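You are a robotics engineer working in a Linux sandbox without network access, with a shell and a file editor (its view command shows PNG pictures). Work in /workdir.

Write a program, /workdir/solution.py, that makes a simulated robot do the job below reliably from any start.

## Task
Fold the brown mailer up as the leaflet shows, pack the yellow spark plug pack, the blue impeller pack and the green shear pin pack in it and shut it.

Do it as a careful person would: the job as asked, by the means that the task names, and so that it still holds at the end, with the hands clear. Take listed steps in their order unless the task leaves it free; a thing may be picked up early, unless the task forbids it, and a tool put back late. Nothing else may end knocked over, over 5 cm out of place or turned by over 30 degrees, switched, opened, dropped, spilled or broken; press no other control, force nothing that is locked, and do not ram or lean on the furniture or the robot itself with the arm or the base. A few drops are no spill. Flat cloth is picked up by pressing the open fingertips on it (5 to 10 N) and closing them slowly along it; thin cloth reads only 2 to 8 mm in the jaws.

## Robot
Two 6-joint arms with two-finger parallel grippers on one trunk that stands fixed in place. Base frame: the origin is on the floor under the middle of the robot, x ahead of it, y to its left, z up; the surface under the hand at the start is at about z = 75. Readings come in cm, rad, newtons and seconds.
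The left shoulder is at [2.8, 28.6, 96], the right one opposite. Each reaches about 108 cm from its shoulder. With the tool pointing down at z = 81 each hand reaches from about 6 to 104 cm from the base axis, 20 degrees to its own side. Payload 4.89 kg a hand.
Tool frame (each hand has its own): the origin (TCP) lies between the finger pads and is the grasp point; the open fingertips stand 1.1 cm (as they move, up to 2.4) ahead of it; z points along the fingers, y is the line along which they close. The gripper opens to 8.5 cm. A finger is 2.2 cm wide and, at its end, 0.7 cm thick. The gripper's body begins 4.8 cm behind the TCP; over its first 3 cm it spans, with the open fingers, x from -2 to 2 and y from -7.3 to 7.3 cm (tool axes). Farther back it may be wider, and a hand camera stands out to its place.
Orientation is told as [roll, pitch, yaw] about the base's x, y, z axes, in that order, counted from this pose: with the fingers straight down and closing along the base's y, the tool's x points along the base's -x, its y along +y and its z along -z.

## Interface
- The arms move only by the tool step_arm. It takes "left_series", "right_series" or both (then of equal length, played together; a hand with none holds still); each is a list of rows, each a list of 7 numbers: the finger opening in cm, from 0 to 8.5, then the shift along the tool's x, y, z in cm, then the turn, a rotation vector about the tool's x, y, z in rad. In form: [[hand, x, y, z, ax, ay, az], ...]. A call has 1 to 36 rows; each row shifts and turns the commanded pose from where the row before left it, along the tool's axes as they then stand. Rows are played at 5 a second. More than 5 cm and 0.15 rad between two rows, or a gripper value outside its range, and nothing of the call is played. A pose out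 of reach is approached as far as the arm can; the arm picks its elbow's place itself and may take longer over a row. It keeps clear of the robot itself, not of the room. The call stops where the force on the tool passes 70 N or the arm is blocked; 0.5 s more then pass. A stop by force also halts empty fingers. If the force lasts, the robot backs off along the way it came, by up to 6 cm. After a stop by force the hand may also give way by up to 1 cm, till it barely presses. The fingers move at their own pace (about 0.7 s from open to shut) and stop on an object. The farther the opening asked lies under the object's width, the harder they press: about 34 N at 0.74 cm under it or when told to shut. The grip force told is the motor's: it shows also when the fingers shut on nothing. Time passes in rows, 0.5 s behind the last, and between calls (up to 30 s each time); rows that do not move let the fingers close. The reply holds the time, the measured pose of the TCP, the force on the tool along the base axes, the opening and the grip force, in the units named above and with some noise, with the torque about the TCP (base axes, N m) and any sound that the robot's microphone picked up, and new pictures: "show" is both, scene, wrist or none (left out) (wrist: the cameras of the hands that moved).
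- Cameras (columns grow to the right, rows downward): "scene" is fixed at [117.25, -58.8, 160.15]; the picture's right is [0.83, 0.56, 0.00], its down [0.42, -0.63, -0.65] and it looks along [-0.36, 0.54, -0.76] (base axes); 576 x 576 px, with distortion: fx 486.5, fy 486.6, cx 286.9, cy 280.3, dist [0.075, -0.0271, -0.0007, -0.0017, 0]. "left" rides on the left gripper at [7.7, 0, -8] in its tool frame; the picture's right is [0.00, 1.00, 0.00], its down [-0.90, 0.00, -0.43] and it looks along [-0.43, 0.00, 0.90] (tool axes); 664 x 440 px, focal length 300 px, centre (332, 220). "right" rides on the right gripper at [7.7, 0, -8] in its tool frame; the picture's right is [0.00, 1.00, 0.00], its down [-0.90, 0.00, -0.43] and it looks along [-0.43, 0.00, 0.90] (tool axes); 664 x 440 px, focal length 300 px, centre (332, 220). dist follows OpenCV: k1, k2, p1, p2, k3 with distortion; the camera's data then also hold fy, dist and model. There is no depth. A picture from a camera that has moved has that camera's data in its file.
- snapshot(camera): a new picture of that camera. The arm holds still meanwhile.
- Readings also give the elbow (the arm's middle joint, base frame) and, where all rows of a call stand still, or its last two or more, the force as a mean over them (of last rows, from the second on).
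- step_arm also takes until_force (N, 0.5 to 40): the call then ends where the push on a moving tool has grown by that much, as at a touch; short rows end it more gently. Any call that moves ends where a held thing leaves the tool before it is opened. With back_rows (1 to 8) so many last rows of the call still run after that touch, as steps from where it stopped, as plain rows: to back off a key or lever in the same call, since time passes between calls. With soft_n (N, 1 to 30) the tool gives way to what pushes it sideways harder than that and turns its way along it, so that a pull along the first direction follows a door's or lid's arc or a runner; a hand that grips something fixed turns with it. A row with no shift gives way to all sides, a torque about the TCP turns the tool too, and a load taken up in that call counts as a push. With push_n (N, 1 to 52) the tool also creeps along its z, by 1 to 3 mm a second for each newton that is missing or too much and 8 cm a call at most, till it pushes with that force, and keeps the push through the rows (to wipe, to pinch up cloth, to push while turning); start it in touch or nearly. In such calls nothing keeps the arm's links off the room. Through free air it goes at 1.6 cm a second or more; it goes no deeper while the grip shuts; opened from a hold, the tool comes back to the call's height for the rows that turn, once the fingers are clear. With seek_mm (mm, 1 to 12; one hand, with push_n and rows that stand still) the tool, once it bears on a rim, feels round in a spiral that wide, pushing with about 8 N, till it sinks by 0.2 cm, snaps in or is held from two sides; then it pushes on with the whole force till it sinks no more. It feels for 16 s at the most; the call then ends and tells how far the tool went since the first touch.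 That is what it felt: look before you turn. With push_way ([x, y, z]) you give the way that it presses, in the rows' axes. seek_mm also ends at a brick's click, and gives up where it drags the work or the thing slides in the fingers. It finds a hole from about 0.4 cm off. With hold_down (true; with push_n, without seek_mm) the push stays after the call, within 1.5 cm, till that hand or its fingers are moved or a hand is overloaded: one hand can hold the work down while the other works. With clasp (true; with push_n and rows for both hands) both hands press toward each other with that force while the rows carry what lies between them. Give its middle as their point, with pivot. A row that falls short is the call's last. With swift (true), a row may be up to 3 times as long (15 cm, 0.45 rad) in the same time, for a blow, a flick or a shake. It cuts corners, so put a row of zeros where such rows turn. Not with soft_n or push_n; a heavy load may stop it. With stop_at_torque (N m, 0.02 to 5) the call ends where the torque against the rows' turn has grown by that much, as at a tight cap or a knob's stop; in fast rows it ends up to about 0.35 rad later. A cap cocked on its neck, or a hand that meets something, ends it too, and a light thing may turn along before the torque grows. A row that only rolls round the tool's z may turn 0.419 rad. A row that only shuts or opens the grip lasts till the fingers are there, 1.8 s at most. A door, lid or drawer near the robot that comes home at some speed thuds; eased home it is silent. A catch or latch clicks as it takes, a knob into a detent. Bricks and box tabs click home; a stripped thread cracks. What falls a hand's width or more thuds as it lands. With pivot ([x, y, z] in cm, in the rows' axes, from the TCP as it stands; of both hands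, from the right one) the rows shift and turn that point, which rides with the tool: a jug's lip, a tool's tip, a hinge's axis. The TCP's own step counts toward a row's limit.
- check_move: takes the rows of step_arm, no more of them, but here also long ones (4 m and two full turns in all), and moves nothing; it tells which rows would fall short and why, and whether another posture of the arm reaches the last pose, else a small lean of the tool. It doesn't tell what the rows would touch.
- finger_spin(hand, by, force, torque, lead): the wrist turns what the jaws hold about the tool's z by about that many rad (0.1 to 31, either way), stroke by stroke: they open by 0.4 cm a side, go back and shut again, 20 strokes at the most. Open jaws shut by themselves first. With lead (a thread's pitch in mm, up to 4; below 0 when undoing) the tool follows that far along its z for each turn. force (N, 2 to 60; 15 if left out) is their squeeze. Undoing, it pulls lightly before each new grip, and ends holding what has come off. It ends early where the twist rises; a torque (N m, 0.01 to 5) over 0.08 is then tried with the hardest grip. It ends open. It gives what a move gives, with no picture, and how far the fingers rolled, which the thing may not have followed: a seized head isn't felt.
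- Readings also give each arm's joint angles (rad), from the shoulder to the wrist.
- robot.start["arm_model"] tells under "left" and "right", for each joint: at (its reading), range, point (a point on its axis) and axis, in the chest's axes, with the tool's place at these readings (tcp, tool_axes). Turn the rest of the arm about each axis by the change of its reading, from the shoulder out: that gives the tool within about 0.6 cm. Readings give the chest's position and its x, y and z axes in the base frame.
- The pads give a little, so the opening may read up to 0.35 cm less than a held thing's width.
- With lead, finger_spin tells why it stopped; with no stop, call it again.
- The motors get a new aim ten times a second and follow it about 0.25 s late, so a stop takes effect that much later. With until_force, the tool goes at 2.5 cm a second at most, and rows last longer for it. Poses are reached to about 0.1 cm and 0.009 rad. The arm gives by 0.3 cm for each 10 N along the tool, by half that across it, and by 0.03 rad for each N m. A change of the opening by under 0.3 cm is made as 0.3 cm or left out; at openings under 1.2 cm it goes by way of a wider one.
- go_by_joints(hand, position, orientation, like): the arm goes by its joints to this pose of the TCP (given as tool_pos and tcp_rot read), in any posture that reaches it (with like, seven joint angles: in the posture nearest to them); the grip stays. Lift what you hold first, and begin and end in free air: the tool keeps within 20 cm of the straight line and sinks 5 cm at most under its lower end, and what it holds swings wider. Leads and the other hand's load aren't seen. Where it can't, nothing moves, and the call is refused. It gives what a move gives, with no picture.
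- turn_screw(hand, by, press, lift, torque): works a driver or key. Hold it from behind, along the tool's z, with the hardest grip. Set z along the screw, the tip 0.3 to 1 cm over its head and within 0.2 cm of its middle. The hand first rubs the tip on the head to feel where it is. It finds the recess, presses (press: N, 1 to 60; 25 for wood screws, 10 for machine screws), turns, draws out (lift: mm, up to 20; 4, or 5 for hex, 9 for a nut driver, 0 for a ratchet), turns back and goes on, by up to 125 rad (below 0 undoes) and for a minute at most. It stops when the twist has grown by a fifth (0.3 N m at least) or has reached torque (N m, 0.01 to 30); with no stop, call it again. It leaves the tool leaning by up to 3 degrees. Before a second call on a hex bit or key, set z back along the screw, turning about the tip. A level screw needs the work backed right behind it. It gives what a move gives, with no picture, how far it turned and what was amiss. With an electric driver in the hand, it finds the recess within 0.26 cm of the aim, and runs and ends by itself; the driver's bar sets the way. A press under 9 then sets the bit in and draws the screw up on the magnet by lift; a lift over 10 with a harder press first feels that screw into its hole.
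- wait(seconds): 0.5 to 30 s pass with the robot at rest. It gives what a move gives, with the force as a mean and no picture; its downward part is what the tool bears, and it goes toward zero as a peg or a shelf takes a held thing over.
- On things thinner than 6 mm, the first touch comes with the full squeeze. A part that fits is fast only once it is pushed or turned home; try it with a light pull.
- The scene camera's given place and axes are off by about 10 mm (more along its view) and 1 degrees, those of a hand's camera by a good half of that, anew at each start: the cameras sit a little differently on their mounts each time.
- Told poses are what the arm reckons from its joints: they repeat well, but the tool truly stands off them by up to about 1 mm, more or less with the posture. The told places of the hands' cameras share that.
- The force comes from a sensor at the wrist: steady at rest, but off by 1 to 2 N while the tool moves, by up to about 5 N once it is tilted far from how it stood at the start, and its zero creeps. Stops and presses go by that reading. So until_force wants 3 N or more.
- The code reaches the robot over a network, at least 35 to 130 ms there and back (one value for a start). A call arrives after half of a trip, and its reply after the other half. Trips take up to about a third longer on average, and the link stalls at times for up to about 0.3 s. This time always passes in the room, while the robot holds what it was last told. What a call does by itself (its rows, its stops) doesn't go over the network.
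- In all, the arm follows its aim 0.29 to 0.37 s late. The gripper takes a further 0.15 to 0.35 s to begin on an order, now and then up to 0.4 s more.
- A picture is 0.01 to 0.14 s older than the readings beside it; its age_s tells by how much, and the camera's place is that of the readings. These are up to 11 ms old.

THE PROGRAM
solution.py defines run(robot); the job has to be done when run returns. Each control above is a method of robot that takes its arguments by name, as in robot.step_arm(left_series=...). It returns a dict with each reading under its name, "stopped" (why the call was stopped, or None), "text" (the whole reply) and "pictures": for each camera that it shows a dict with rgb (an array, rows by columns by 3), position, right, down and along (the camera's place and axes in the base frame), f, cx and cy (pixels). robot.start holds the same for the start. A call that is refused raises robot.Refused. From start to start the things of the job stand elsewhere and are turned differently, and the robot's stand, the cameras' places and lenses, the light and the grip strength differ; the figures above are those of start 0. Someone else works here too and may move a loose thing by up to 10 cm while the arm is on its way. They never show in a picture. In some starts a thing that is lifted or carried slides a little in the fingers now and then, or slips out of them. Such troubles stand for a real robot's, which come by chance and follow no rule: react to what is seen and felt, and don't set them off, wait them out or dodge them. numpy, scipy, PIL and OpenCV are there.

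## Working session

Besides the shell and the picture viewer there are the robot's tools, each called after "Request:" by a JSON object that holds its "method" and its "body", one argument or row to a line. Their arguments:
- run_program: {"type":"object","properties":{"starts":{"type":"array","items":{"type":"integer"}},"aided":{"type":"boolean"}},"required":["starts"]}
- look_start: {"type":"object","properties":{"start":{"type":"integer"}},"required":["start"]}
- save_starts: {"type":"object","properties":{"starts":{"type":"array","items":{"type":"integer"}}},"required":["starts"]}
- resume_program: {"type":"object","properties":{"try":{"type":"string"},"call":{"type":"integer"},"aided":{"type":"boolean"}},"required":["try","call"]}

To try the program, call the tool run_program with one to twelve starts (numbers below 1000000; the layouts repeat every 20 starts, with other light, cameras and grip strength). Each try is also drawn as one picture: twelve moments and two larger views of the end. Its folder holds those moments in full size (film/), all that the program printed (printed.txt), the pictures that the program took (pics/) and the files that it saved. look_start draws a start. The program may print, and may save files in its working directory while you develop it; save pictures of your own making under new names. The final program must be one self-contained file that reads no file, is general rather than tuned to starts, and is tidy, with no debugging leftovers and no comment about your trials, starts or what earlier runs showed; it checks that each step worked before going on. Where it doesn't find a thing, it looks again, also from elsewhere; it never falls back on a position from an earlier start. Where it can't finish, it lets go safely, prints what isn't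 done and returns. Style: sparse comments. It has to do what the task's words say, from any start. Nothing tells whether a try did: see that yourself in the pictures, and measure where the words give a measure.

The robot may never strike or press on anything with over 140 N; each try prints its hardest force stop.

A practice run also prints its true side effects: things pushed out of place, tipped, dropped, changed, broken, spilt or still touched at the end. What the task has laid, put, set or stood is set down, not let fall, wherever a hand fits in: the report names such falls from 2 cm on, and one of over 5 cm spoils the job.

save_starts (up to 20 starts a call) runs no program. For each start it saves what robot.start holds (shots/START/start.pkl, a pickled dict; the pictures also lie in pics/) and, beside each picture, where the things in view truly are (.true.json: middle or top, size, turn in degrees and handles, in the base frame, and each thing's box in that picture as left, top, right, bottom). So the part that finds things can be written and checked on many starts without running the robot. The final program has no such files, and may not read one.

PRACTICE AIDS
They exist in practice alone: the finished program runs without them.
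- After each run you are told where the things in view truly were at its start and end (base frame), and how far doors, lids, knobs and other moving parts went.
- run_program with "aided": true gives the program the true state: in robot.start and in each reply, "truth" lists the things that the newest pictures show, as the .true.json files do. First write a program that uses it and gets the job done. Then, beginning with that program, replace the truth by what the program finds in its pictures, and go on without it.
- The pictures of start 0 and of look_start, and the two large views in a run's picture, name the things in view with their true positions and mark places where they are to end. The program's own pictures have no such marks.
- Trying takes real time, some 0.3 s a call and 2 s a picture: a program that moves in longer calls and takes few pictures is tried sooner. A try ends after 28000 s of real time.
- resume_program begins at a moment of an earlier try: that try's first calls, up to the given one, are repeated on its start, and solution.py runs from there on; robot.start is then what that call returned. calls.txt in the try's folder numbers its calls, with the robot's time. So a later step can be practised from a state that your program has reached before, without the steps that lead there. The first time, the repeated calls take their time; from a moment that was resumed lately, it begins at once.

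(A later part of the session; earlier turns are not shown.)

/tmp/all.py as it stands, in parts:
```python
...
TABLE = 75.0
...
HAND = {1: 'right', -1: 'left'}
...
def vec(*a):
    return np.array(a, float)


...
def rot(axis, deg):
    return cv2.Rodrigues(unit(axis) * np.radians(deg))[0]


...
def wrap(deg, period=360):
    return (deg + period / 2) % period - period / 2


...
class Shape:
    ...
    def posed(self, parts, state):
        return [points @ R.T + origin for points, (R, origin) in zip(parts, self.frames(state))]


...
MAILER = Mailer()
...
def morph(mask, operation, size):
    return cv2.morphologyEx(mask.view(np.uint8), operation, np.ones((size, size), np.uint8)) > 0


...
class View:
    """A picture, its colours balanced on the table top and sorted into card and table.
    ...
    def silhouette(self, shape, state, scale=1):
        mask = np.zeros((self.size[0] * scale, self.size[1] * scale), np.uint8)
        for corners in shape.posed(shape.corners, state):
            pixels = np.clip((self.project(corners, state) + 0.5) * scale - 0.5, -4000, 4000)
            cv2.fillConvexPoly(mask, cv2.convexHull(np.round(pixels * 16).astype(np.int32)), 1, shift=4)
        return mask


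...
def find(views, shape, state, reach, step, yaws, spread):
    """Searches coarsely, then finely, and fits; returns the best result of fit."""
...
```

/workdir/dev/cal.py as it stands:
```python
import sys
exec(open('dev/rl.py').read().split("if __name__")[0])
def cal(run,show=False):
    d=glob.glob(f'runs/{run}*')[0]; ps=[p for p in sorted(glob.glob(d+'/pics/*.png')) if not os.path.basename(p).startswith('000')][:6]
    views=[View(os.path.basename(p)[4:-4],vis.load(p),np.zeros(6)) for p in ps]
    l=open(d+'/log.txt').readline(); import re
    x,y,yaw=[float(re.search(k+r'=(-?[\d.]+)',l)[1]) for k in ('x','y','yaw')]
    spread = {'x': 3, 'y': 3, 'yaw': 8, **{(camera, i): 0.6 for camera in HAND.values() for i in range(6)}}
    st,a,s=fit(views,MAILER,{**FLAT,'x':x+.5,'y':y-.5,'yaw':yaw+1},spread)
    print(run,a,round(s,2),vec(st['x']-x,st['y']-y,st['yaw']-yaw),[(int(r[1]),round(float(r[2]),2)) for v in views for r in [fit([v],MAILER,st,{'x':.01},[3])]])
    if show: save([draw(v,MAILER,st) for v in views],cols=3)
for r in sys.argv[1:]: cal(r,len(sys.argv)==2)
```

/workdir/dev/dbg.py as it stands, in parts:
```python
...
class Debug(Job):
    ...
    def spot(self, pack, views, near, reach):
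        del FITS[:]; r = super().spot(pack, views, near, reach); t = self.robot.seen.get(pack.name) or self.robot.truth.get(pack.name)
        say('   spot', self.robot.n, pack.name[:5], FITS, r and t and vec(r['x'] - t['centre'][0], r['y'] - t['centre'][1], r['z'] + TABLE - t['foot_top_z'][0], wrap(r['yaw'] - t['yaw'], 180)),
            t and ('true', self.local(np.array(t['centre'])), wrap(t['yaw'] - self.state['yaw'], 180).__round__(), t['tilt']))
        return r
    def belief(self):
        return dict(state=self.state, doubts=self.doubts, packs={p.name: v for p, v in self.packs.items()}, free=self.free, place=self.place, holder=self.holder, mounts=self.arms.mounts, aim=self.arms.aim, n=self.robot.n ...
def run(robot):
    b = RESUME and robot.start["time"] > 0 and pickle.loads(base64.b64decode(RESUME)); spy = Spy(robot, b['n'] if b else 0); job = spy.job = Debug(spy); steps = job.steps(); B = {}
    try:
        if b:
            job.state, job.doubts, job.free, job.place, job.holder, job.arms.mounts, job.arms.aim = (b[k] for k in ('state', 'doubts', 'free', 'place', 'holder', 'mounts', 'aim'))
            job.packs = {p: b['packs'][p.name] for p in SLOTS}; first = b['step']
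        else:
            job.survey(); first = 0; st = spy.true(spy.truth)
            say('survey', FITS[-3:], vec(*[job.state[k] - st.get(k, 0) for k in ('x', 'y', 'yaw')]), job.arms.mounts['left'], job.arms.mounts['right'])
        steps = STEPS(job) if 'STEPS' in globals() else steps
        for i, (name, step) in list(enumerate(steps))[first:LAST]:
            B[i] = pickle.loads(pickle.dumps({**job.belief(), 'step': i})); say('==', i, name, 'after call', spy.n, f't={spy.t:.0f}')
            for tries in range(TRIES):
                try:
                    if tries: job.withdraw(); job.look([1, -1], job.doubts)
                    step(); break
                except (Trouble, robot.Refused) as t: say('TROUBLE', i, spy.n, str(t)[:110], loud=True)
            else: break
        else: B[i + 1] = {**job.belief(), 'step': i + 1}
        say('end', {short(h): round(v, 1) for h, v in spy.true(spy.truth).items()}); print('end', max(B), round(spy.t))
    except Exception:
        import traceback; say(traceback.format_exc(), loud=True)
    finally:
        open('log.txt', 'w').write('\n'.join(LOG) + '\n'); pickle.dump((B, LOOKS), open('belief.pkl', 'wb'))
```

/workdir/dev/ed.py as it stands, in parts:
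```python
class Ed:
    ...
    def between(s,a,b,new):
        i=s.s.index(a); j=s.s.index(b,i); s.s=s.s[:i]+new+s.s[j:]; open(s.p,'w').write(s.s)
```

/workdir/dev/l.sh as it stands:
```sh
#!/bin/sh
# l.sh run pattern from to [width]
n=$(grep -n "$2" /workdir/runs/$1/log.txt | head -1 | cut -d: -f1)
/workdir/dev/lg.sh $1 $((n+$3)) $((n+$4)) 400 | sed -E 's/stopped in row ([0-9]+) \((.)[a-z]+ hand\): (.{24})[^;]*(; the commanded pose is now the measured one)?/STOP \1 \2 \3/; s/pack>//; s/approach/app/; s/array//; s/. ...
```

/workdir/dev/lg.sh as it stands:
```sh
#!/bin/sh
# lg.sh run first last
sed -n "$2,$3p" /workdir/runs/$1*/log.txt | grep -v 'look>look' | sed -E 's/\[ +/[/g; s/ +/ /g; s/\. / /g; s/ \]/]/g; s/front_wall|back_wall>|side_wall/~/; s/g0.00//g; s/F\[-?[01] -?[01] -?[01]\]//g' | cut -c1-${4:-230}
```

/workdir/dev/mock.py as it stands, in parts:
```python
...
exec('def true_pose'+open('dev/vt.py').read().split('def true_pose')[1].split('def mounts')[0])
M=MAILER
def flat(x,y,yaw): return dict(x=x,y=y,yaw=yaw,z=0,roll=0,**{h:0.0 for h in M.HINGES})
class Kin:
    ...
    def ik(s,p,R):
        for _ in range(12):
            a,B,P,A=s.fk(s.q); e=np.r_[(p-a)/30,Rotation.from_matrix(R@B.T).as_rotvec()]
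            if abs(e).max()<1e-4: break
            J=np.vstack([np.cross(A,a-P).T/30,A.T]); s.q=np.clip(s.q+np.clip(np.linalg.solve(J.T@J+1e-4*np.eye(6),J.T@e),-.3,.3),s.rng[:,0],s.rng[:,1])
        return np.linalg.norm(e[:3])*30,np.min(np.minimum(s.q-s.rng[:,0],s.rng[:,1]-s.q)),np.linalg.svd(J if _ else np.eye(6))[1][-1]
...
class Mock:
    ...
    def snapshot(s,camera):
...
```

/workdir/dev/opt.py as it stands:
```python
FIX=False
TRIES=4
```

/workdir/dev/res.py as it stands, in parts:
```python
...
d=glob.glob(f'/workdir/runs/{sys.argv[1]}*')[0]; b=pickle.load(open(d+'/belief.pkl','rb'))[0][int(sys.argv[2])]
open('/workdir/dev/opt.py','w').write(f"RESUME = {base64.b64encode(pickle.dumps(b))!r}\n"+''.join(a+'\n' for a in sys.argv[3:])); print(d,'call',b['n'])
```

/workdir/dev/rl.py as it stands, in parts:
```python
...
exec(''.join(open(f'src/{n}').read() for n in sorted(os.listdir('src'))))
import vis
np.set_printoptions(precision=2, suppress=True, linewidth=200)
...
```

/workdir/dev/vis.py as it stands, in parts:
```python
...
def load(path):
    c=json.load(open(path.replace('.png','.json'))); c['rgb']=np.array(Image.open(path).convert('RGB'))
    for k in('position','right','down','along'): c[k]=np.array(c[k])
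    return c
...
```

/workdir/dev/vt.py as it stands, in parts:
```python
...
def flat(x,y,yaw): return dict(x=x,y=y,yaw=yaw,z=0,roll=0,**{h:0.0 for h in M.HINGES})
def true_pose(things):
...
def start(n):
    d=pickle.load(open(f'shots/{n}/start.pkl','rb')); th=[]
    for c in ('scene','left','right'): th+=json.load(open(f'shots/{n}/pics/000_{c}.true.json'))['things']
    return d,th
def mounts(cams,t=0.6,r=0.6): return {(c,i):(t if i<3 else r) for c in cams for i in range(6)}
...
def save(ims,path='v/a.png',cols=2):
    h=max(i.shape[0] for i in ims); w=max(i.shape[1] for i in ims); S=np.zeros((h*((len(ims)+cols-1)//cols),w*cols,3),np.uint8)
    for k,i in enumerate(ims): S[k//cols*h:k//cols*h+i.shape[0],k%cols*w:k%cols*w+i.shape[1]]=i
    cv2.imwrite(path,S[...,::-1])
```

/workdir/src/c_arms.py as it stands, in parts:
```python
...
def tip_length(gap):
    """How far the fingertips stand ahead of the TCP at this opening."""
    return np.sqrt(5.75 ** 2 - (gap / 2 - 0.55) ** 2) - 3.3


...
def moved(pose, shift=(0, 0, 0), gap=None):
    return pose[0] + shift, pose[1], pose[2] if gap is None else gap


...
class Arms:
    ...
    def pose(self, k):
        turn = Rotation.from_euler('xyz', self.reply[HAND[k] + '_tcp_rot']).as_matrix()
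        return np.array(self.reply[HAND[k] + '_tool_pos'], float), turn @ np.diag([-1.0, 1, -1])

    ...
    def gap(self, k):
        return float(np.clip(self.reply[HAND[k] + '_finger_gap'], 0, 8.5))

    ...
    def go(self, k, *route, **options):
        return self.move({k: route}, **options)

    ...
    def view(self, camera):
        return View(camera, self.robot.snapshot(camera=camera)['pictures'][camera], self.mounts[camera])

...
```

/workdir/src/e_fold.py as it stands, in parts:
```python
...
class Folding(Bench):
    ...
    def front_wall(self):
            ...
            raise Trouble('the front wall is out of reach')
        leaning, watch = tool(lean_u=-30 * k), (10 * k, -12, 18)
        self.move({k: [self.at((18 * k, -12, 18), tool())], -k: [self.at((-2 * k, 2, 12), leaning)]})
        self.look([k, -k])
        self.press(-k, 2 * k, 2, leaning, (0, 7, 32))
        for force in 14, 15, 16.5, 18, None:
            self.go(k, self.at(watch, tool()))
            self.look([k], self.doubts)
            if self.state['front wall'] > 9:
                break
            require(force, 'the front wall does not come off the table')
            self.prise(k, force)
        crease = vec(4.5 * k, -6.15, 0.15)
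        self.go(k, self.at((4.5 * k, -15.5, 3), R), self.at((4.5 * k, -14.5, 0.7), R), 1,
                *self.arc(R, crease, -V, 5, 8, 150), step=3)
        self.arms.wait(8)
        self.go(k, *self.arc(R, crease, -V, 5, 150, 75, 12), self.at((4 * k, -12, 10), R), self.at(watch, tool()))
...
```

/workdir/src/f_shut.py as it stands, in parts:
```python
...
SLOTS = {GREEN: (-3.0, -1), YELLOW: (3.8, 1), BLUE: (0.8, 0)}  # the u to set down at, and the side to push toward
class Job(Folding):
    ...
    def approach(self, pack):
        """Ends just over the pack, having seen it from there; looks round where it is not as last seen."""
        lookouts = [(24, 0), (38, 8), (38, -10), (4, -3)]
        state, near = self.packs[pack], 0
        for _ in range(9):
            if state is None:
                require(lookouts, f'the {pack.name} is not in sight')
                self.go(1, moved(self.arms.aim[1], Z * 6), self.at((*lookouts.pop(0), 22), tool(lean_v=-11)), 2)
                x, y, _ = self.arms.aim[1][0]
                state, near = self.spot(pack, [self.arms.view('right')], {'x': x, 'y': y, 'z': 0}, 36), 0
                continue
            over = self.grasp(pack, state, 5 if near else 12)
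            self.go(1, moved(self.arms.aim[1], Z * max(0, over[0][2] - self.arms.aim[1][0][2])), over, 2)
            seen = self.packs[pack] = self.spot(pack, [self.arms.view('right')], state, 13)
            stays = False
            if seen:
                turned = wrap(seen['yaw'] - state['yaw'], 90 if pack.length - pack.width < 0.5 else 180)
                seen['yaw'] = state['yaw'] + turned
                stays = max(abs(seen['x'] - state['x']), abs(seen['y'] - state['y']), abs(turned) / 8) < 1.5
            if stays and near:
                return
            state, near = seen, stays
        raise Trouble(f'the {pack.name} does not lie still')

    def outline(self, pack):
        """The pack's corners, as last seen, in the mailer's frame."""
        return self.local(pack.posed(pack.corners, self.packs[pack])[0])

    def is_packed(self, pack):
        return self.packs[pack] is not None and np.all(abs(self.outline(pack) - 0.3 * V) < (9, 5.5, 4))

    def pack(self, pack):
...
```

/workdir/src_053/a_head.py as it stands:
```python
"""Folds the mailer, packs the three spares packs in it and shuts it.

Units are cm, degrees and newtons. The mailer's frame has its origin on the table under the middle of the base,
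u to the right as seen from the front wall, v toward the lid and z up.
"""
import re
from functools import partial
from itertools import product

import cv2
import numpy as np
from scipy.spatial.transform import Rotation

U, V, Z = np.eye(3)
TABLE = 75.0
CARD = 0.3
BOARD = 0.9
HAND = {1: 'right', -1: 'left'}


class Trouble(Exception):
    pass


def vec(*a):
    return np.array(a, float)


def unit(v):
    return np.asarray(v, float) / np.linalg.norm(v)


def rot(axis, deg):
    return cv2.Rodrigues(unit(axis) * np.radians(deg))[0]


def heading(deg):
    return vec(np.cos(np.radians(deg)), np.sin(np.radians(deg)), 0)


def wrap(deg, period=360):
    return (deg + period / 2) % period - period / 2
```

View /workdir/v/a.png

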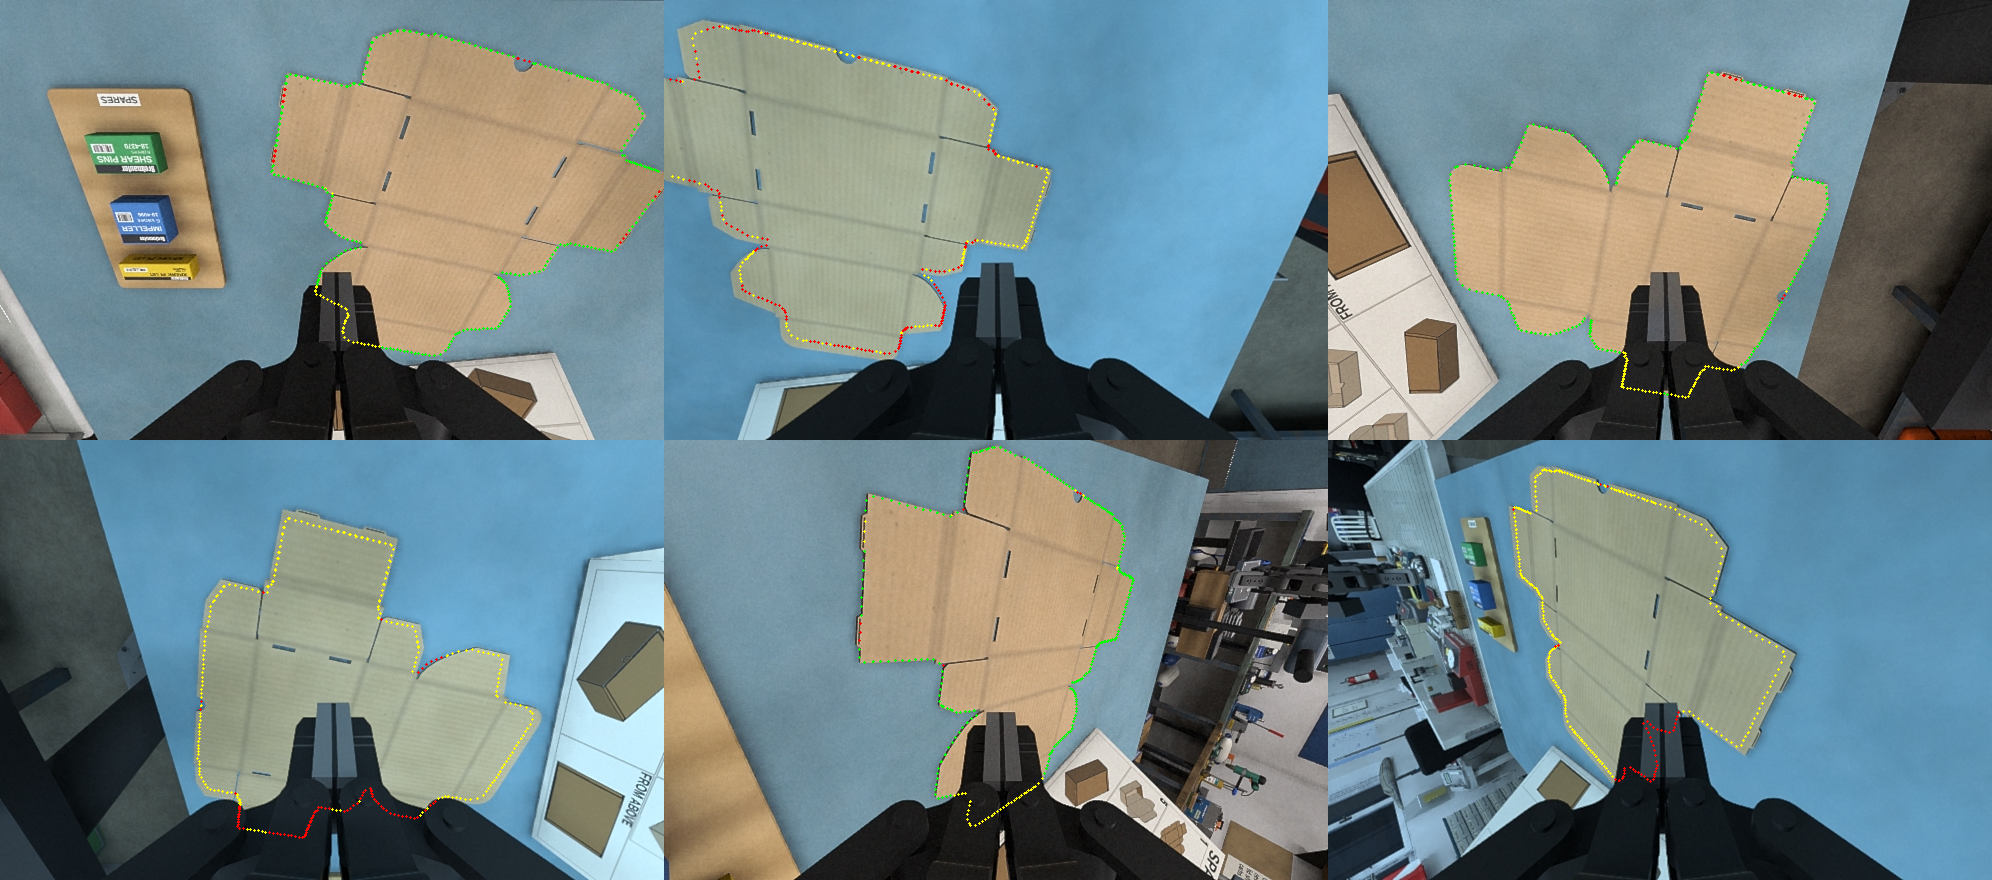

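```bash
cd /workdir && cat > dev/wb.py <<'EOF'
exec(open('dev/vt.py').read())
import os
def chroma(pic):
    rgb=cv2.GaussianBlur(pic['rgb'].astype(np.float32),(0,0),.7)+3
    return np.log(rgb[...,0]/rgb[...,1]),np.log(rgb[...,2]/rgb[...,1]),rgb[...,1]
def meas(cam,pic,st):
    v=View(cam,pic,Z6); r,b,l=chroma(pic); m=v.silhouette(MAILER,st)>0
    card=morph(m,cv2.MORPH_ERODE,15)&(l>70); ring=morph(m,cv2.MORPH_DILATE,45)&~morph(m,cv2.MORPH_DILATE,25)&(l>70)
    if card.sum()<300 or ring.sum()<300: return None
    return [np.median(x[k]) for k in(ring,card) for x in(r,b,l)]
D={c:[] for c in('scene','left','right')}
for n in sorted(map(int,os.listdir('shots'))):
    d,th=start(n)
    try: st=true_pose(th)
    except Exception: continue
    for c in D:
        m=meas(c,d['pictures'][c],st)
        if m: D[c].append([n]+m)
for c,a in D.items():
    a=np.array(a); print(c,len(a)); 
    for f in (np.min,np.median,np.max): print('  ',f(a[:,1:],0),f(a[:,4:6]-a[:,1:3],0))
    print(a[abs(a[:,1]+.22)>.13][:,:6])
st=true_pose(start(48)[1])
for p in sorted(glob.glob('runs/054_start48/pics/*left.png')): print(p[-12:],np.array(meas('left',vis.load(p),st)))
EOF
python3 dev/wb.py
```

```text
scene 40
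   [ -0.28  -0.04 112.27   0.02  -0.38 117.41] [ 0.02 -0.38]
   [ -0.2    0.05 142.49   0.2   -0.31 150.07] [ 0.41 -0.36]
   [  0.01   0.11 182.27   0.28  -0.05 251.43] [ 0.43 -0.  ]
[[  1.     0.01  -0.04 182.27   0.02  -0.05]]
left 40
   [ -0.47  -0.   103.05  -0.05  -0.39 113.21] [ 0.38 -0.38]
   [ -0.22   0.05 139.52   0.19  -0.32 149.21] [ 0.41 -0.36]
   [ -0.16   0.2  197.07   0.24  -0.15 215.89] [ 0.43 -0.34]
[[ 48.    -0.47   0.2  146.33  -0.05  -0.15]]
right 39
   [ -0.28  -0.04 112.77   0.13  -0.4  117.15] [ 0.37 -0.38]
   [ -0.21   0.05 142.61   0.19  -0.31 152.35] [ 0.4  -0.36]
   [ -0.14   0.11 170.04   0.24  -0.24 184.25] [ 0.42 -0.34]
[]
000_left.png [ -0.47   0.2  146.33  -0.05  -0.15 157.96]
003_left.png [ -0.47   0.2  151.79  -0.05  -0.14 171.74]
007_left.png [ -0.46   0.2  157.34  -0.05  -0.14 171.25]
010_left.png [ -0.46   0.2  150.2   -0.05  -0.14 161.97]
014_left.png [ -0.45   0.2  157.43  -0.05  -0.15 164.19]
018_left.png [ -0.46   0.2  149.76  -0.05  -0.14 169.41]
022_left.png [ -0.46   0.2  157.69  -0.05  -0.14 171.74]
025_left.png [ -0.46   0.2  159.02  -0.05  -0.14 171.57]
029_left.png [ -0.46   0.2  156.09  -0.05  -0.14 171.06]
034_left.png [ -0.46   0.2  156.97  -0.05  -0.14 177.29]
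037_left.png [ -0.46   0.2  163.94  -0.05  -0.14 178.33]
041_left.png [ -0.46   0.2  150.55  -0.05  -0.14 162.54]
044_left.png [ -0.46   0.2  161.98  -0.05  -0.14 180.47]
```

Request:
{"method": "save_starts", "body": {
  "starts": [80,81,82,83,84,85,86,87,88,89,90,91,92,93,94,95,96,97,98,99]
}}

```text
shots/80: start.pkl, pics/000_scene.true.json, pics/000_right.true.json, pics/000_left.true.json
shots/81: start.pkl, pics/000_scene.true.json, pics/000_right.true.json, pics/000_left.true.json
shots/82: start.pkl, pics/000_scene.true.json, pics/000_right.true.json, pics/000_left.true.json
shots/83: start.pkl, pics/000_scene.true.json, pics/000_right.true.json, pics/000_left.true.json
shots/84: start.pkl, pics/000_scene.true.json, pics/000_right.true.json, pics/000_left.true.json
shots/85: start.pkl, pics/000_scene.true.json, pics/000_right.true.json, pics/000_left.true.json
shots/86: start.pkl, pics/000_scene.true.json, pics/000_right.true.json, pics/000_left.true.json
shots/87: start.pkl, pics/000_scene.true.json, pics/000_right.true.json, pics/000_left.true.json
shots/88: start.pkl, pics/000_scene.true.json, pics/000_right.true.json, pics/000_left.true.json
shots/89: start.pkl, pics/000_scene.true.json, pics/000_right.true.json, pics/000_left.true.json
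shots/90: start.pkl, pics/000_scene.true.json, pics/000_right.true.json, pics/000_left.true.json
shots/91: start.pkl, pics/000_scene.true.json, pics/000_right.true.json, pics/000_left.true.json
shots/92: start.pkl, pics/000_scene.true.json, pics/000_right.true.json, pics/000_left.true.json
shots/93: start.pkl, pics/000_scene.true.json, pics/000_right.true.json, pics/000_left.true.json
shots/94: start.pkl, pics/000_scene.true.json, pics/000_right.true.json, pics/000_left.true.json
shots/95: start.pkl, pics/000_scene.true.json, pics/000_right.true.json, pics/000_left.true.json
shots/96: start.pkl, pics/000_scene.true.json, pics/000_right.true.json, pics/000_left.true.json
shots/97: start.pkl, pics/000_scene.true.json, pics/000_right.true.json, pics/000_left.true.json
shots/98: start.pkl, pics/000_scene.true.json, pics/000_right.true.json, pics/000_left.true.json
shots/99: start.pkl, pics/000_scene.true.json, pics/000_right.true.json, pics/000_left.true.json
```

Request:
{"method": "save_starts", "body": {
  "starts": [100,101,102,103,104,105,106,107,108,109,110,111,112,113,114,115,116,117,118,119]
}}

```text
shots/100: start.pkl, pics/000_scene.true.json, pics/000_right.true.json, pics/000_left.true.json
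shots/101: start.pkl, pics/000_scene.true.json, pics/000_right.true.json, pics/000_left.true.json
shots/102: start.pkl, pics/000_scene.true.json, pics/000_right.true.json, pics/000_left.true.json
shots/103: start.pkl, pics/000_scene.true.json, pics/000_right.true.json, pics/000_left.true.json
shots/104: start.pkl, pics/000_scene.true.json, pics/000_right.true.json, pics/000_left.true.json
shots/105: start.pkl, pics/000_scene.true.json, pics/000_right.true.json, pics/000_left.true.json
shots/106: start.pkl, pics/000_scene.true.json, pics/000_right.true.json, pics/000_left.true.json
shots/107: start.pkl, pics/000_scene.true.json, pics/000_right.true.json, pics/000_left.true.json
shots/108: start.pkl, pics/000_scene.true.json, pics/000_right.true.json, pics/000_left.true.json
shots/109: start.pkl, pics/000_scene.true.json, pics/000_right.true.json, pics/000_left.true.json
shots/110: start.pkl, pics/000_scene.true.json, pics/000_right.true.json, pics/000_left.true.json
shots/111: start.pkl, pics/000_scene.true.json, pics/000_right.true.json, pics/000_left.true.json
shots/112: start.pkl, pics/000_scene.true.json, pics/000_right.true.json, pics/000_left.true.json
shots/113: start.pkl, pics/000_scene.true.json, pics/000_right.true.json, pics/000_left.true.json
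shots/114: start.pkl, pics/000_scene.true.json, pics/000_right.true.json, pics/000_left.true.json
shots/115: start.pkl, pics/000_scene.true.json, pics/000_right.true.json, pics/000_left.true.json
shots/116: start.pkl, pics/000_scene.true.json, pics/000_right.true.json, pics/000_left.true.json
shots/117: start.pkl, pics/000_scene.true.json, pics/000_right.true.json, pics/000_left.true.json
shots/118: start.pkl, pics/000_scene.true.json, pics/000_right.true.json, pics/000_left.true.json
shots/119: start.pkl, pics/000_scene.true.json, pics/000_right.true.json, pics/000_left.true.json
```

Request:
{"method": "save_starts", "body": {
  "starts": [120,121,122,123,124,125,126,127,128,129,130,131,132,133,134,135,136,137,138,139]
}}

```text
shots/120: start.pkl, pics/000_scene.true.json, pics/000_right.true.json, pics/000_left.true.json
shots/121: start.pkl, pics/000_scene.true.json, pics/000_right.true.json, pics/000_left.true.json
shots/122: start.pkl, pics/000_scene.true.json, pics/000_right.true.json, pics/000_left.true.json
shots/123: start.pkl, pics/000_scene.true.json, pics/000_right.true.json, pics/000_left.true.json
shots/124: start.pkl, pics/000_scene.true.json, pics/000_right.true.json, pics/000_left.true.json
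shots/125: start.pkl, pics/000_scene.true.json, pics/000_right.true.json, pics/000_left.true.json
shots/126: start.pkl, pics/000_scene.true.json, pics/000_right.true.json, pics/000_left.true.json
shots/127: start.pkl, pics/000_scene.true.json, pics/000_right.true.json, pics/000_left.true.json
shots/128: start.pkl, pics/000_scene.true.json, pics/000_right.true.json, pics/000_left.true.json
shots/129: start.pkl, pics/000_scene.true.json, pics/000_right.true.json, pics/000_left.true.json
shots/130: start.pkl, pics/000_scene.true.json, pics/000_right.true.json, pics/000_left.true.json
shots/131: start.pkl, pics/000_scene.true.json, pics/000_right.true.json, pics/000_left.true.json
shots/132: start.pkl, pics/000_scene.true.json, pics/000_right.true.json, pics/000_left.true.json
shots/133: start.pkl, pics/000_scene.true.json, pics/000_right.true.json, pics/000_left.true.json
shots/134: start.pkl, pics/000_scene.true.json, pics/000_right.true.json, pics/000_left.true.json
shots/135: start.pkl, pics/000_scene.true.json, pics/000_right.true.json, pics/000_left.true.json
shots/136: start.pkl, pics/000_scene.true.json, pics/000_right.true.json, pics/000_left.true.json
shots/137: start.pkl, pics/000_scene.true.json, pics/000_right.true.json, pics/000_left.true.json
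shots/138: start.pkl, pics/000_scene.true.json, pics/000_right.true.json, pics/000_left.true.json
shots/139: start.pkl, pics/000_scene.true.json, pics/000_right.true.json, pics/000_left.true.json
```

Request:
{"method": "save_starts", "body": {
  "starts": [140,141,142,143,144,145,146,147,148,149,150,151,152,153,154,155,156,157,158,159]
}}

```text
shots/140: start.pkl, pics/000_scene.true.json, pics/000_right.true.json, pics/000_left.true.json
shots/141: start.pkl, pics/000_scene.true.json, pics/000_right.true.json, pics/000_left.true.json
shots/142: start.pkl, pics/000_scene.true.json, pics/000_right.true.json, pics/000_left.true.json
shots/143: start.pkl, pics/000_scene.true.json, pics/000_right.true.json, pics/000_left.true.json
shots/144: start.pkl, pics/000_scene.true.json, pics/000_right.true.json, pics/000_left.true.json
shots/145: start.pkl, pics/000_scene.true.json, pics/000_right.true.json, pics/000_left.true.json
shots/146: start.pkl, pics/000_scene.true.json, pics/000_right.true.json, pics/000_left.true.json
shots/147: start.pkl, pics/000_scene.true.json, pics/000_right.true.json, pics/000_left.true.json
shots/148: start.pkl, pics/000_scene.true.json, pics/000_right.true.json, pics/000_left.true.json
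shots/149: start.pkl, pics/000_scene.true.json, pics/000_right.true.json, pics/000_left.true.json
shots/150: start.pkl, pics/000_scene.true.json, pics/000_right.true.json, pics/000_left.true.json
shots/151: start.pkl, pics/000_scene.true.json, pics/000_right.true.json, pics/000_left.true.json
shots/152: start.pkl, pics/000_scene.true.json, pics/000_right.true.json, pics/000_left.true.json
shots/153: start.pkl, pics/000_scene.true.json, pics/000_right.true.json, pics/000_left.true.json
shots/154: start.pkl, pics/000_scene.true.json, pics/000_right.true.json, pics/000_left.true.json
shots/155: start.pkl, pics/000_scene.true.json, pics/000_right.true.json, pics/000_left.true.json
shots/156: start.pkl, pics/000_scene.true.json, pics/000_right.true.json, pics/000_left.true.json
shots/157: start.pkl, pics/000_scene.true.json, pics/000_right.true.json, pics/000_left.true.json
shots/158: start.pkl, pics/000_scene.true.json, pics/000_right.true.json, pics/000_left.true.json
shots/159: start.pkl, pics/000_scene.true.json, pics/000_right.true.json, pics/000_left.true.json
```

```bash
cd /workdir && cat > /tmp/wb2.py <<'EOF'
exec(open('dev/wb.py').read().split("D={")[0])
rows_=[]
for n in sorted(map(int,os.listdir('shots'))):
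    d,th=start(n)
    try: st=true_pose(th)
    except Exception: continue
    for i,c in enumerate(('scene','left','right')):
        p=d['pictures'][c]; m=meas(c,p,st)
        if not m: continue
        g=p['rgb'][...,1].astype(np.float32); hp=g-cv2.GaussianBlur(g,(0,0),1.5); sharp=np.percentile(abs(hp),99.5); noise=np.median(abs(hp))
        rows_.append([n,i]+m+[sharp,noise,(p['rgb'].max(2)>=254).mean()*100,p.get('f')])
a=np.array(rows_); np.save('/tmp/wb.npy',a); print(len(a))
for q in (0,1,5,50,95,99,100): print(q,np.percentile(a[:,2:],q,axis=0))
ok=abs(a[:,5]-a[:,2]-.41)<.15
print(a[ok&((abs(a[:,2]+.22)>.1)|(abs(a[:,3]-.05)>.11)|(a[:,7]>205)|(a[:,7]<105)|(a[:,9]>2.5)|(a[:,8]<14))])
EOF
python3 /tmp/wb2.py
```

```text
358
0 [ -0.47  -0.06 102.34  -0.05  -0.41 113.09  14.67   0.63   0.   300.5 ]
1 [ -0.3   -0.04 106.74   0.1   -0.4  116.    19.32   0.66   0.   300.5 ]
5 [ -0.28  -0.01 116.     0.13  -0.37 123.97  23.42   0.7    0.   300.5 ]
50 [ -0.21   0.05 139.12   0.2   -0.31 148.36  40.89   1.14   0.02 300.5 ]
95 [ -0.15   0.11 167.38   0.24  -0.24 181.1   64.41   1.94   3.98 777.3 ]
99 [ -0.11   0.15 181.84   0.27  -0.21 195.61  69.88   2.1   11.45 777.3 ]
100 [  0.04   0.2  197.38   0.31  -0.05 251.43  75.92   2.22  28.33 777.3 ]
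[[ 17.     1.    -0.35   0.13 139.96   0.08  -0.23 153.66  55.92   1.09   0.01 300.5 ]
 [ 48.     1.    -0.47   0.2  146.33  -0.05  -0.15 157.96  33.43   0.89   0.01 300.5 ]
 [ 77.     1.    -0.2    0.03 197.07   0.18  -0.32 215.89  34.61   0.65  28.33 300.5 ]
 [ 81.     2.    -0.29   0.17 132.61   0.13  -0.19 140.17  43.17   1.2    0.2  300.5 ]
 [ 87.     2.    -0.12  -0.02 166.01   0.25  -0.36 172.42  32.87   1.2    2.21 300.5 ]
 [ 88.     1.    -0.33   0.13 124.71   0.09  -0.24 133.46  34.19   1.77   0.   300.5 ]
 [102.     0.    -0.12  -0.01 153.36   0.28  -0.37 165.09  34.4    0.88   4.4  488.5 ]
 [147.     1.    -0.11  -0.02 113.38   0.31  -0.4  118.89  20.05   0.8    0.   300.5 ]]
```

```bash
cd /workdir && python3 - <<'EOF'
import sys; sys.path.insert(0,'dev'); from ed import Ed
e=Ed('b_see.py')
e('''class View:
    """A picture, its colours balanced on the table top and sorted into card and table.

    mount corrects the camera's told place and axes; a state may add to it under the keys (camera, 0..5).
    """

    def __init__(self, camera, picture, mount):''','''def table_tint(tints, red, blue):
    """Adds these tints to the camera's tally, and finds the table's: the card's lies a fixed step from it."""
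    tints += np.histogram2d(red, blue, 80, [(-1, 1)] * 2)[0]
    count, levels = cv2.GaussianBlur(tints, (0, 0), 1), np.arange(-1, 1, 0.025) + 0.0125
    reds, blues = levels[:-16, None], levels[None, 14:]
    usual = np.exp(-((reds + 0.22) ** 2 + (blues - 0.06) ** 2) / 0.08)
    pairs = count[:-16, 14:] * np.sqrt(count[16:, :-14] + 1) * usual
    row, column = np.unravel_index(pairs.argmax(), pairs.shape)
    return reds[row, 0], blues[0, column]


class View:
    """A picture, its colours balanced on the table top and sorted into card and table.

    mount corrects the camera's told place and axes; a state may add to it under the keys (camera, 0..5).
    """

    def __init__(self, camera, picture, mount, tints):''')
e.between("        top = (abs(red + 0.25)","        self.red, self.blue =",'''        lit = rgb[..., 1] > 70
        tint = table_tint(tints, red[lit], blue[lit])
        top = lit & (abs(red - tint[0]) < 0.13) & (abs(blue - tint[1]) < 0.13)
        if top.mean() > 0.02:
            tint = np.median(red[top]), np.median(blue[top])
        rgb *= np.exp([-0.22 - tint[0], 0, 0.06 - tint[1]]).astype(np.float32)
        self.tint = tint
''')
e=Ed('c_arms.py')
e("        self.aim = {k:","        self.tints = {camera: np.zeros((80, 80)) for camera in self.mounts}\n        self.aim = {k:")
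e.between("    def view(self, camera):","        return [self.view(camera) for",'''    def view(self, camera, reply=None):
        picture = (reply or self.robot.snapshot(camera=camera))['pictures'][camera]
        return View(camera, picture, self.mounts[camera], self.tints[camera])

    def overview(self):
''')
e("        return [self.view(camera) for camera in self.mounts]","        return [self.view(camera, self.reply is self.robot.start and self.reply) for camera in self.mounts]")
EOF
cat > /tmp/wb3.py <<'EOF'
exec(open('dev/vt.py').read())
a=np.load('/tmp/wb.npy'); rng=np.random.default_rng(0); bad=0;E=[]
for r in a:
    if abs(r[5]-r[2]-.41)>.15: continue
    n,c=int(r[0]),('scene','left','right')[int(r[1])]; p=start(n)[0]['pictures'][c]
    for cast in ((0,0),(-.27,.16),(.22,-.14)):
        if cast!=(0,0) and (n>79 or r[2]<-.32): continue
        q=dict(p,rgb=np.clip(p['rgb']*np.exp([cast[0],0,cast[1]]),0,255).astype(np.uint8))
        t=vec(*View(c,q,Z6,np.zeros((80,80))).tint); e=t-r[2:4]-cast; E.append(e)
        if abs(e).max()>.05: print(n,c,cast,t,r[2:4]+cast)
print(len(E),np.median(E,0),np.std(E,0))
EOF
python3 /tmp/wb3.py
```

```text
16 scene (0, 0) [-0.28  0.11] [-0.22  0.1 ]
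16 scene (-0.27, 0.16) [-0.55  0.27] [-0.49  0.26]
16 scene (0.22, -0.14) [-0.07 -0.03] [ 0.   -0.04]
587 [-0.  0.] [0.01 0.  ]
```

```bash
cd /workdir && sed -i '/self.tint = tint/d' src/b_see.py && cat > dev/patch.py <<'EOF'
_V=View.__init__; View.__init__=lambda s,c,p,m,t=None: _V(s,c,p,m,np.zeros((80,80)) if t is None else t)
EOF
sed -i "s|^import vis$|import vis; exec(open('dev/patch.py').read())|" dev/vt.py dev/rl.py && sed -i "s|^M=MAILER$|M=MAILER; exec(open('dev/patch.py').read())|" dev/mock.py && python3 dev/cal.py 054_start48 054_start42
for r in runs/054*; do echo -n "$r: "; grep -E 'prise R\[-?[34]' $r/log.txt | grep -B1 -E 'front=' | grep -v '^--' | sed -E 's/.*prise ([RL]\[[^]]*\]F\[[^]]*\]).*\| ?(.*)/\1 \2/' | sed -E 's/^[RL]\[[^]]*\]//; s/ +/ /g' | tr '\n' ';'; grep -A1 -E 'prise' $r/log.txt | grep -c xx; done; grep -h "prise" runs/054*/log.txt | grep -o "front=[0-9]*" | tr '\n' ' '
```

```text
054_start48 1562 0.94 [-0.03 -0.12 -0.25] [(306, 0.95), (314, 0.96), (252, 0.98), (201, 0.81), (239, 0.98), (228, 0.97)]
054_start42 1472 0.96 [0.11 0.04 0.22] [(313, 0.96), (272, 0.94), (200, 0.96), (249, 0.96), (216, 0.98), (218, 0.98)]
runs/054_start42: 0
runs/054_start43: 0
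runs/054_start46: 0
runs/054_start47: 0
runs/054_start48: 0
runs/054_start49: 0
runs/054_start50: 0
runs/054_start51: 0
runs/054_start52: 0
runs/054_start53: 0
runs/054_start54: 0
runs/054_start56: 0
front=7 front=27 front=24 front=25 front=24 front=25 front=28 front=24 front=26 front=26 front=24 front=24 
```

```bash
cd /workdir && dev/l.sh 054_start52 "== 6" 0 46 190
```

```text
== 6 packing the green shear pin pack after call 171 t=346
172 348s shift>slide L[-4.34 -6.34 2.84]g0.28 | x=52.7 y=20.9 yaw=-90.6 
173 349s shift>release>set_gap L[-4.38 -6.34 2.94]g3.48 | 
174 350s shift>release L[-6.77 -6.32 9.46]F[2 -1 -1]g3.48 | 
175 353s shift R[25.94 -4 20.12] L[-26.01 -4.03 20.07] | 
176 357s app R[30.44 -1.62 13.8]g5.64 | 
 spot 177 green [(67, 1.0), (67, 1.0), (67, 1.0), (5, 0.11), (67, 1.0)] [0.03 0.14 0.01 0.49] (([30.5, -1.8, 1.9]), 5, 0)
178 359s app R[30.42 -1.76 6.83]g5.64 | 
 spot 179 green [(63, 1.0), (63, 1.0), (63, 1.0), (7, 0.16), (63, 1.0)] [0.04 0.14 -0.03 0.42] (([30.5, -1.8, 1.9]), 5, 0)
180 360s pick R[30.43 -1.73 5.36]g5.64 | 
181 362s pick R[30.41 -1.73 3.03]F[1 1 2]g5.64 | STOP 7 r the force on the tool ch; the commanded pose now lies on the row's line, as far along as the tool got
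TROUBLE 6 181 a finger landed on something
182 363s withdraw>relax R[30.52 -1.73 3.58]g7.64 | 
183 withdraw>reaches ok
184 366s withdraw R[32.07 -1.64 20.68]g7.64 | 
185 367s withdraw>relax L[-26.01 -4.03 20.04] | 
186 370s withdraw R[26.04 -4.09 19.96] L[-26.01 -4.03 20.05] | 
 look 189 [(177, 1.0)] {'Ltop': -7.1, 'Linner': 7.1, 'x': 0.17, 'y': 0.1, 'yaw': 0.3}
190 375s app R[30.41 -1.59 13.73]g5.64 | 
 spot 191 green [(66, 1.0), (65, 1.0), (66, 1.0), (31, 0.74), (65, 0.98)] [0.07 0.19 -0.01 -0.28] (([28.09, -3.35, 1.9]), 2, 0)
192 376s app R[27.97 -3.38 13.74]g5.64 | 
 spot 193 green [(65, 0.98), (66, 1.0), (66, 1.0), (26, 0.7), (66, 1.0)] [0.07 0.22 0 -0.11] (([28.09, -3.35, 1.9]), 2, 0)
194 378s app R[27.99 -3.38 6.76]g5.64 | 
 spot 195 green [(61, 0.95), (61, 0.95), (61, 0.97), (26, 0.68), (62, 0.97)] [0.1 0.24 -0.05 0.06] (([28.09, -3.35, 1.9]), 2, 0)
196 379s pick R[27.98 -3.34 5.26]g5.64 | 
197 381s pick R[27.95 -3.32 2.98]F[1 1 3]g5.64 | STOP 7 r the force on the tool ch; the commanded pose now lies on the row's line, as far along as the tool got
TROUBLE 6 197 a finger landed on something
198 382s withdraw>relax R[28.06 -3.33 3.5]g7.64 | 
199 withdraw>reaches ok
200 386s withdraw R[29.6 -3.32 20.53]g7.64 | 
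201 386s withdraw>relax L[-26 -4.05 20.04] | 
202 390s withdraw R[25.97 -4.04 19.91] L[-26 -4.06 20.03] | 
 look 205 [(179, 1.0)] {'Ltop': -7.1, 'Linner': 7.1, 'x': 0.17, 'y': 0.1, 'yaw': 0.3}
206 394s app R[27.87 -3.28 13.61]g5.60 | 
 spot 207 green [(64, 0.98), (64, 0.98), (64, 0.98), (7, 0.16), (65, 1.0)] [0.07 0.21 0.01 0.01] (([28.08, -3.36, 1.9]), 2, 0)
208 396s app R[27.98 -3.29 6.71]g5.60 | 
 spot 209 green [(62, 0.98), (63, 0.98), (62, 0.98), (26, 0.67), (62, 1.0)] [0.12 0.21 -0.05 -0.01] (([28.08, -3.36, 1.9]), 2, 0)
210 397s pick R[27.99 -3.22 5.14]g5.60 | 
211 399s pick R[27.96 -3.19 1.61]g5.60 | 
212 401s pick>set_gap R[27.91 -3.19 1.37]g4.20 | 
213 405s set_down R[20.1 -1.99 5.36]g4.20 | 
 look 216 [(120, 0.98)] {'x': 0.15, 'y': 0.04, 'yaw': 0.4}
217 409s set_down R[-2.98 0.17 3.06]g4.20 | 
218 412s set_down R[-3 0.17 0.8]g4.20 | STOP 9 r the force on the tool ch; the commanded pose now lies on the row's line, as far along as the tool got
```

```bash
cd /workdir && python3 - <<'EOF'
import sys; sys.path.insert(0,'dev'); from ed import Ed
e=Ed('e_fold.py')
e("if self.state['front wall'] > 9:","if self.state['front wall'] > 17:")
e=Ed('f_shut.py')
e("            seen = self.packs[pack] = self.spot(pack, [self.arms.view('right')], state, 13)\n",
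  "            view = self.arms.view('right')\n            seen = self.packs[pack] = self.spot(pack, [view], state, 13)\n")
e("            if stays and near:\n                return\n","            if stays and near and (self.is_packed(pack) or not self.make_room(pack, view)):\n                return\n")
e("for _ in range(9):\n            if state is None:","for _ in range(12):\n            if state is None:")
e("    def outline(self, pack):",'''    def make_room(self, pack, view):
        """Draws the pack aside, by a fingertip on its top, if another one lies where a finger has to go."""
        state = self.packs[pack]
        turn, top = rot(Z, state['yaw']), vec(state['x'], state['y'], TABLE + state['z'] + pack.height)
        for other in list(SLOTS)[list(SLOTS).index(pack) + 1:]:
            seen = self.spot(other, [view], state, 10)
            points = (other.posed(other.samples, seen)[0] - top) @ turn if seen else []
            sides = [np.sign(b) for a, b, _ in points if abs(a) < 1.8 and abs(b) < pack.width / 2 + 2]
            if sides:
                away, R = -sides[0] * turn[:, 1], self.arms.aim[1][1]
                touch = top - 0.4 * away - R[:, 2] * tip_length(0), R, 0
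                self.go(1, moved(touch, Z * 3), 3, moved(touch, Z * 1), 1)
                self.go(1, moved(touch, -Z * 0.5), step=0.2, until_force=4)
                self.go(1, moved(self.arms.aim[1], away * 1.8), 1, moved(self.arms.aim[1], away * 1.8 + Z * 3), step=0.6)
                return True
        return False

    def outline(self, pack):''')
EOF
python3 - <<'EOF'
import pickle
d='/workdir/runs/054_start52/belief.pkl'; B,L=pickle.load(open(d,'rb')); b=dict(B[6]); l=[x for x in L if x['n']==189][0]
b.update(n=189,holder=None,state=l['got']); b['aim']=None
import base64
open('/workdir/dev/opt.py','w').write(f"RESUME = {base64.b64encode(pickle.dumps(b))!r}\nLAST=7\nFIX=False\n")
s=open('/workdir/dev/dbg.py').read()
s=s.replace("            job.packs = {p:","            job.arms.aim = job.arms.aim or {k: (*job.arms.pose(k), job.arms.gap(k)) for k in HAND}\n            job.packs = {p:")
open('/workdir/dev/dbg.py','w').write(s)
EOF
./mk.sh dev/dbg.py dev/opt.py; cat > /tmp/rf.py <<'EOF'
exec(open('dev/vt.py').read()); import os
FLAT=flat(65,0,-90); k=int(sys.argv[1]); E=[]
spread = {'x': 3, 'y': 3, 'yaw': 8, **{(camera, i): 0.6 for camera in HAND.values() for i in range(6)}}
for n in sorted(map(int,os.listdir('shots')))[k::2]:
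    d,th=start(n); t=true_pose(th); ov=[View(c,p,Z6) for c,p in d['pictures'].items()]
    r,a,s=find(ov,MAILER,FLAT,54,3,range(-180,180,10),{**spread, **{('scene', i): 1.2 for i in range(6)}})
    e=vec(r['x']-t['x'],r['y']-t['y'],wrap(r['yaw']-t['yaw'])); E.append([*e,a,s])
    if a<200 or s<.85 or abs(e).max()>2: print(n,e,a,s)
print(np.min(E,0),np.max(E,0))
EOF
python3 /tmp/rf.py 0 > /tmp/a.txt & python3 /tmp/rf.py 1 > /tmp/b.txt; wait; cat /tmp/a.txt /tmp/b.txt
```

```text
[ -0.53  -0.63  -0.54 526.     0.89] [  1.08   0.55   0.67 969.     1.  ]
[ -0.37  -0.5   -0.62 453.     0.94] [  0.95   0.52   0.81 826.     1.  ]
```

Request:
{"method": "resume_program", "body": {
  "try": "054_start52",
  "call": 189,
  "aided": true
}}

```text
start 52: the program ran to its end; ended at 421 s after 32 calls; force stops 0; side effects: none; picture: runs/060_start52/film.png
truly, at the start (base frame, cm): brown mailer middle [51.5, 23.4, 75.1], turned -44.0 degrees; yellow spark plug pack middle [36.2, -10.9, 77.1], turned 95.0 degrees; brown mailer inside top [51.8, 23.7, 75.3], turned -44.0 degrees; blue impeller pack middle [43.2, -10.3, 77.2], turned 95.0 degrees; green shear pin pack middle [51.2, -9.5, 76.9], turned 95.0 degrees; brown mailer front wall middle [45.1, 16.7, 75.1], turned to 0.0 degrees (shut 90.0, open 0.0); brown mailer back wall middle [58.0, 30.1, 75.1], turned to -0.0 degrees (shut 90.0, open 0.0); brown mailer left outer wall middle [41.8, 32.7, 75.1], turned to 0.0 degrees (shut 90.0, open 0.0); spares board middle [44.7, -10.1, 75.4], turned 95.0 degrees; brown mailer left front ear middle [36.0, 25.6, 75.1], turned to -0.0 degrees (shut 90.0, open 0.0); brown mailer left back ear middle [48.7, 38.8, 75.1], turned to 0.0 degrees (shut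 90.0, open 0.0); brown mailer right outer wall middle [61.3, 14.0, 75.1], turned to 0.0 degrees (shut 90.0, open 0.0); mailer leaflet middle [89.6, 7.0, 88.3], turned -106.0 degrees; brown mailer left wall top middle [39.3, 35.2, 75.1], turned to 0.0 degrees (shut 90.0, open 0.0); used spark plug middle [66.0, -49.5, 79.4], turned 180.0 degrees; brown mailer right front ear middle [54.3, 7.9, 75.1], turned to -0.0 degrees (shut 90.0, open 0.0)
truly, at the end (base frame, cm): brown mailer middle [52.8, 20.9, 75.1], turned -90.0 degrees; brown mailer inside top [53.2, 20.9, 75.3], turned -90.0 degrees; blue impeller pack middle [43.2, -10.3, 77.2], turned 95.0 degrees; green shear pin pack middle [52.9, 26.9, 76.3], turned 1.0 degrees; brown mailer right lid wing middle [58.9, 9.3, 87.5], turned to 0.0 degrees (shut 90.0, open 0.0); brown mailer right wall top middle [52.7, 10.9, 81.5], turned to 80.3 degrees (shut 90.0, open 0.0); brown mailer right outer wall middle [52.7, 10.5, 78.3], turned to 89.6 degrees (shut 90.0, open 0.0); brown mailer right inner wall middle [52.7, 11.2, 78.5], turned to 98.9 degrees (shut 90.0, open 0.0); brown mailer right back ear middle [56.1, 10.8, 78.2], turned to 89.5 degrees (shut 90.0, open 0.0); spares board middle [44.7, -10.1, 75.4], turned 95.0 degrees; brown mailer left lid wing middle [59.0, 32.4, 87.5], turned to 1.2 degrees (shut 90.0, open 0.0); brown mailer lid middle [59.0, 20.8, 87.4], turned to 0.6 degrees (shut 90.0, open 0.0); brown mailer tuck flap middle [59.1, 20.8, 96.2], turned to -0.8 degrees (shut 90.0, open 0.0); brown mailer left wall top middle [52.8, 30.9, 81.5], turned to 89.5 degrees (shut 90.0, open 0.0); brown mailer front wall middle [46.6, 20.9, 78.3], turned to 90.2 degrees (shut 90.0, open 0.0); brown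 mailer left outer wall middle [52.8, 31.2, 78.3], turned to 89.6 degrees (shut 90.0, open 0.0)
truly, parts that move: brown mailer front wall turns from 90 (shut) to 0 (open) degrees: 0 at the start, 0 to 147.4 on the way, 90.2 at the end; brown mailer back wall turns from 90 (shut) to 0 (open) degrees: -0 at the start, -0 to 146.1 on the way, 89.3 at the end; brown mailer left outer wall turns from 90 (shut) to 0 (open) degrees: 0 at the start, 0 to 90.4 on the way, 89.6 at the end; brown mailer left front ear turns from 90 (shut) to 0 (open) degrees: -0 at the start, -29.8 to 148.8 on the way, 89.5 at the end; brown mailer left back ear turns from 90 (shut) to 0 (open) degrees: 0 at the start, -23.7 to 146 on the way, 89.5 at the end; brown mailer right outer wall turns from 90 (shut) to 0 (open) degrees: 0 at the start, 0 to 90.4 on the way, 89.6 at the end; brown mailer left wall top turns from 90 (shut) to 0 (open) degrees: 0 at the start, -0.5 to 90.1 on the way, 89.5 at the end; brown mailer right front ear turns from 90 (shut) to 0 (open) degrees: -0 at the start, -29.8 to 149.6 on the way, 89.6 at the end
end 7 421
```

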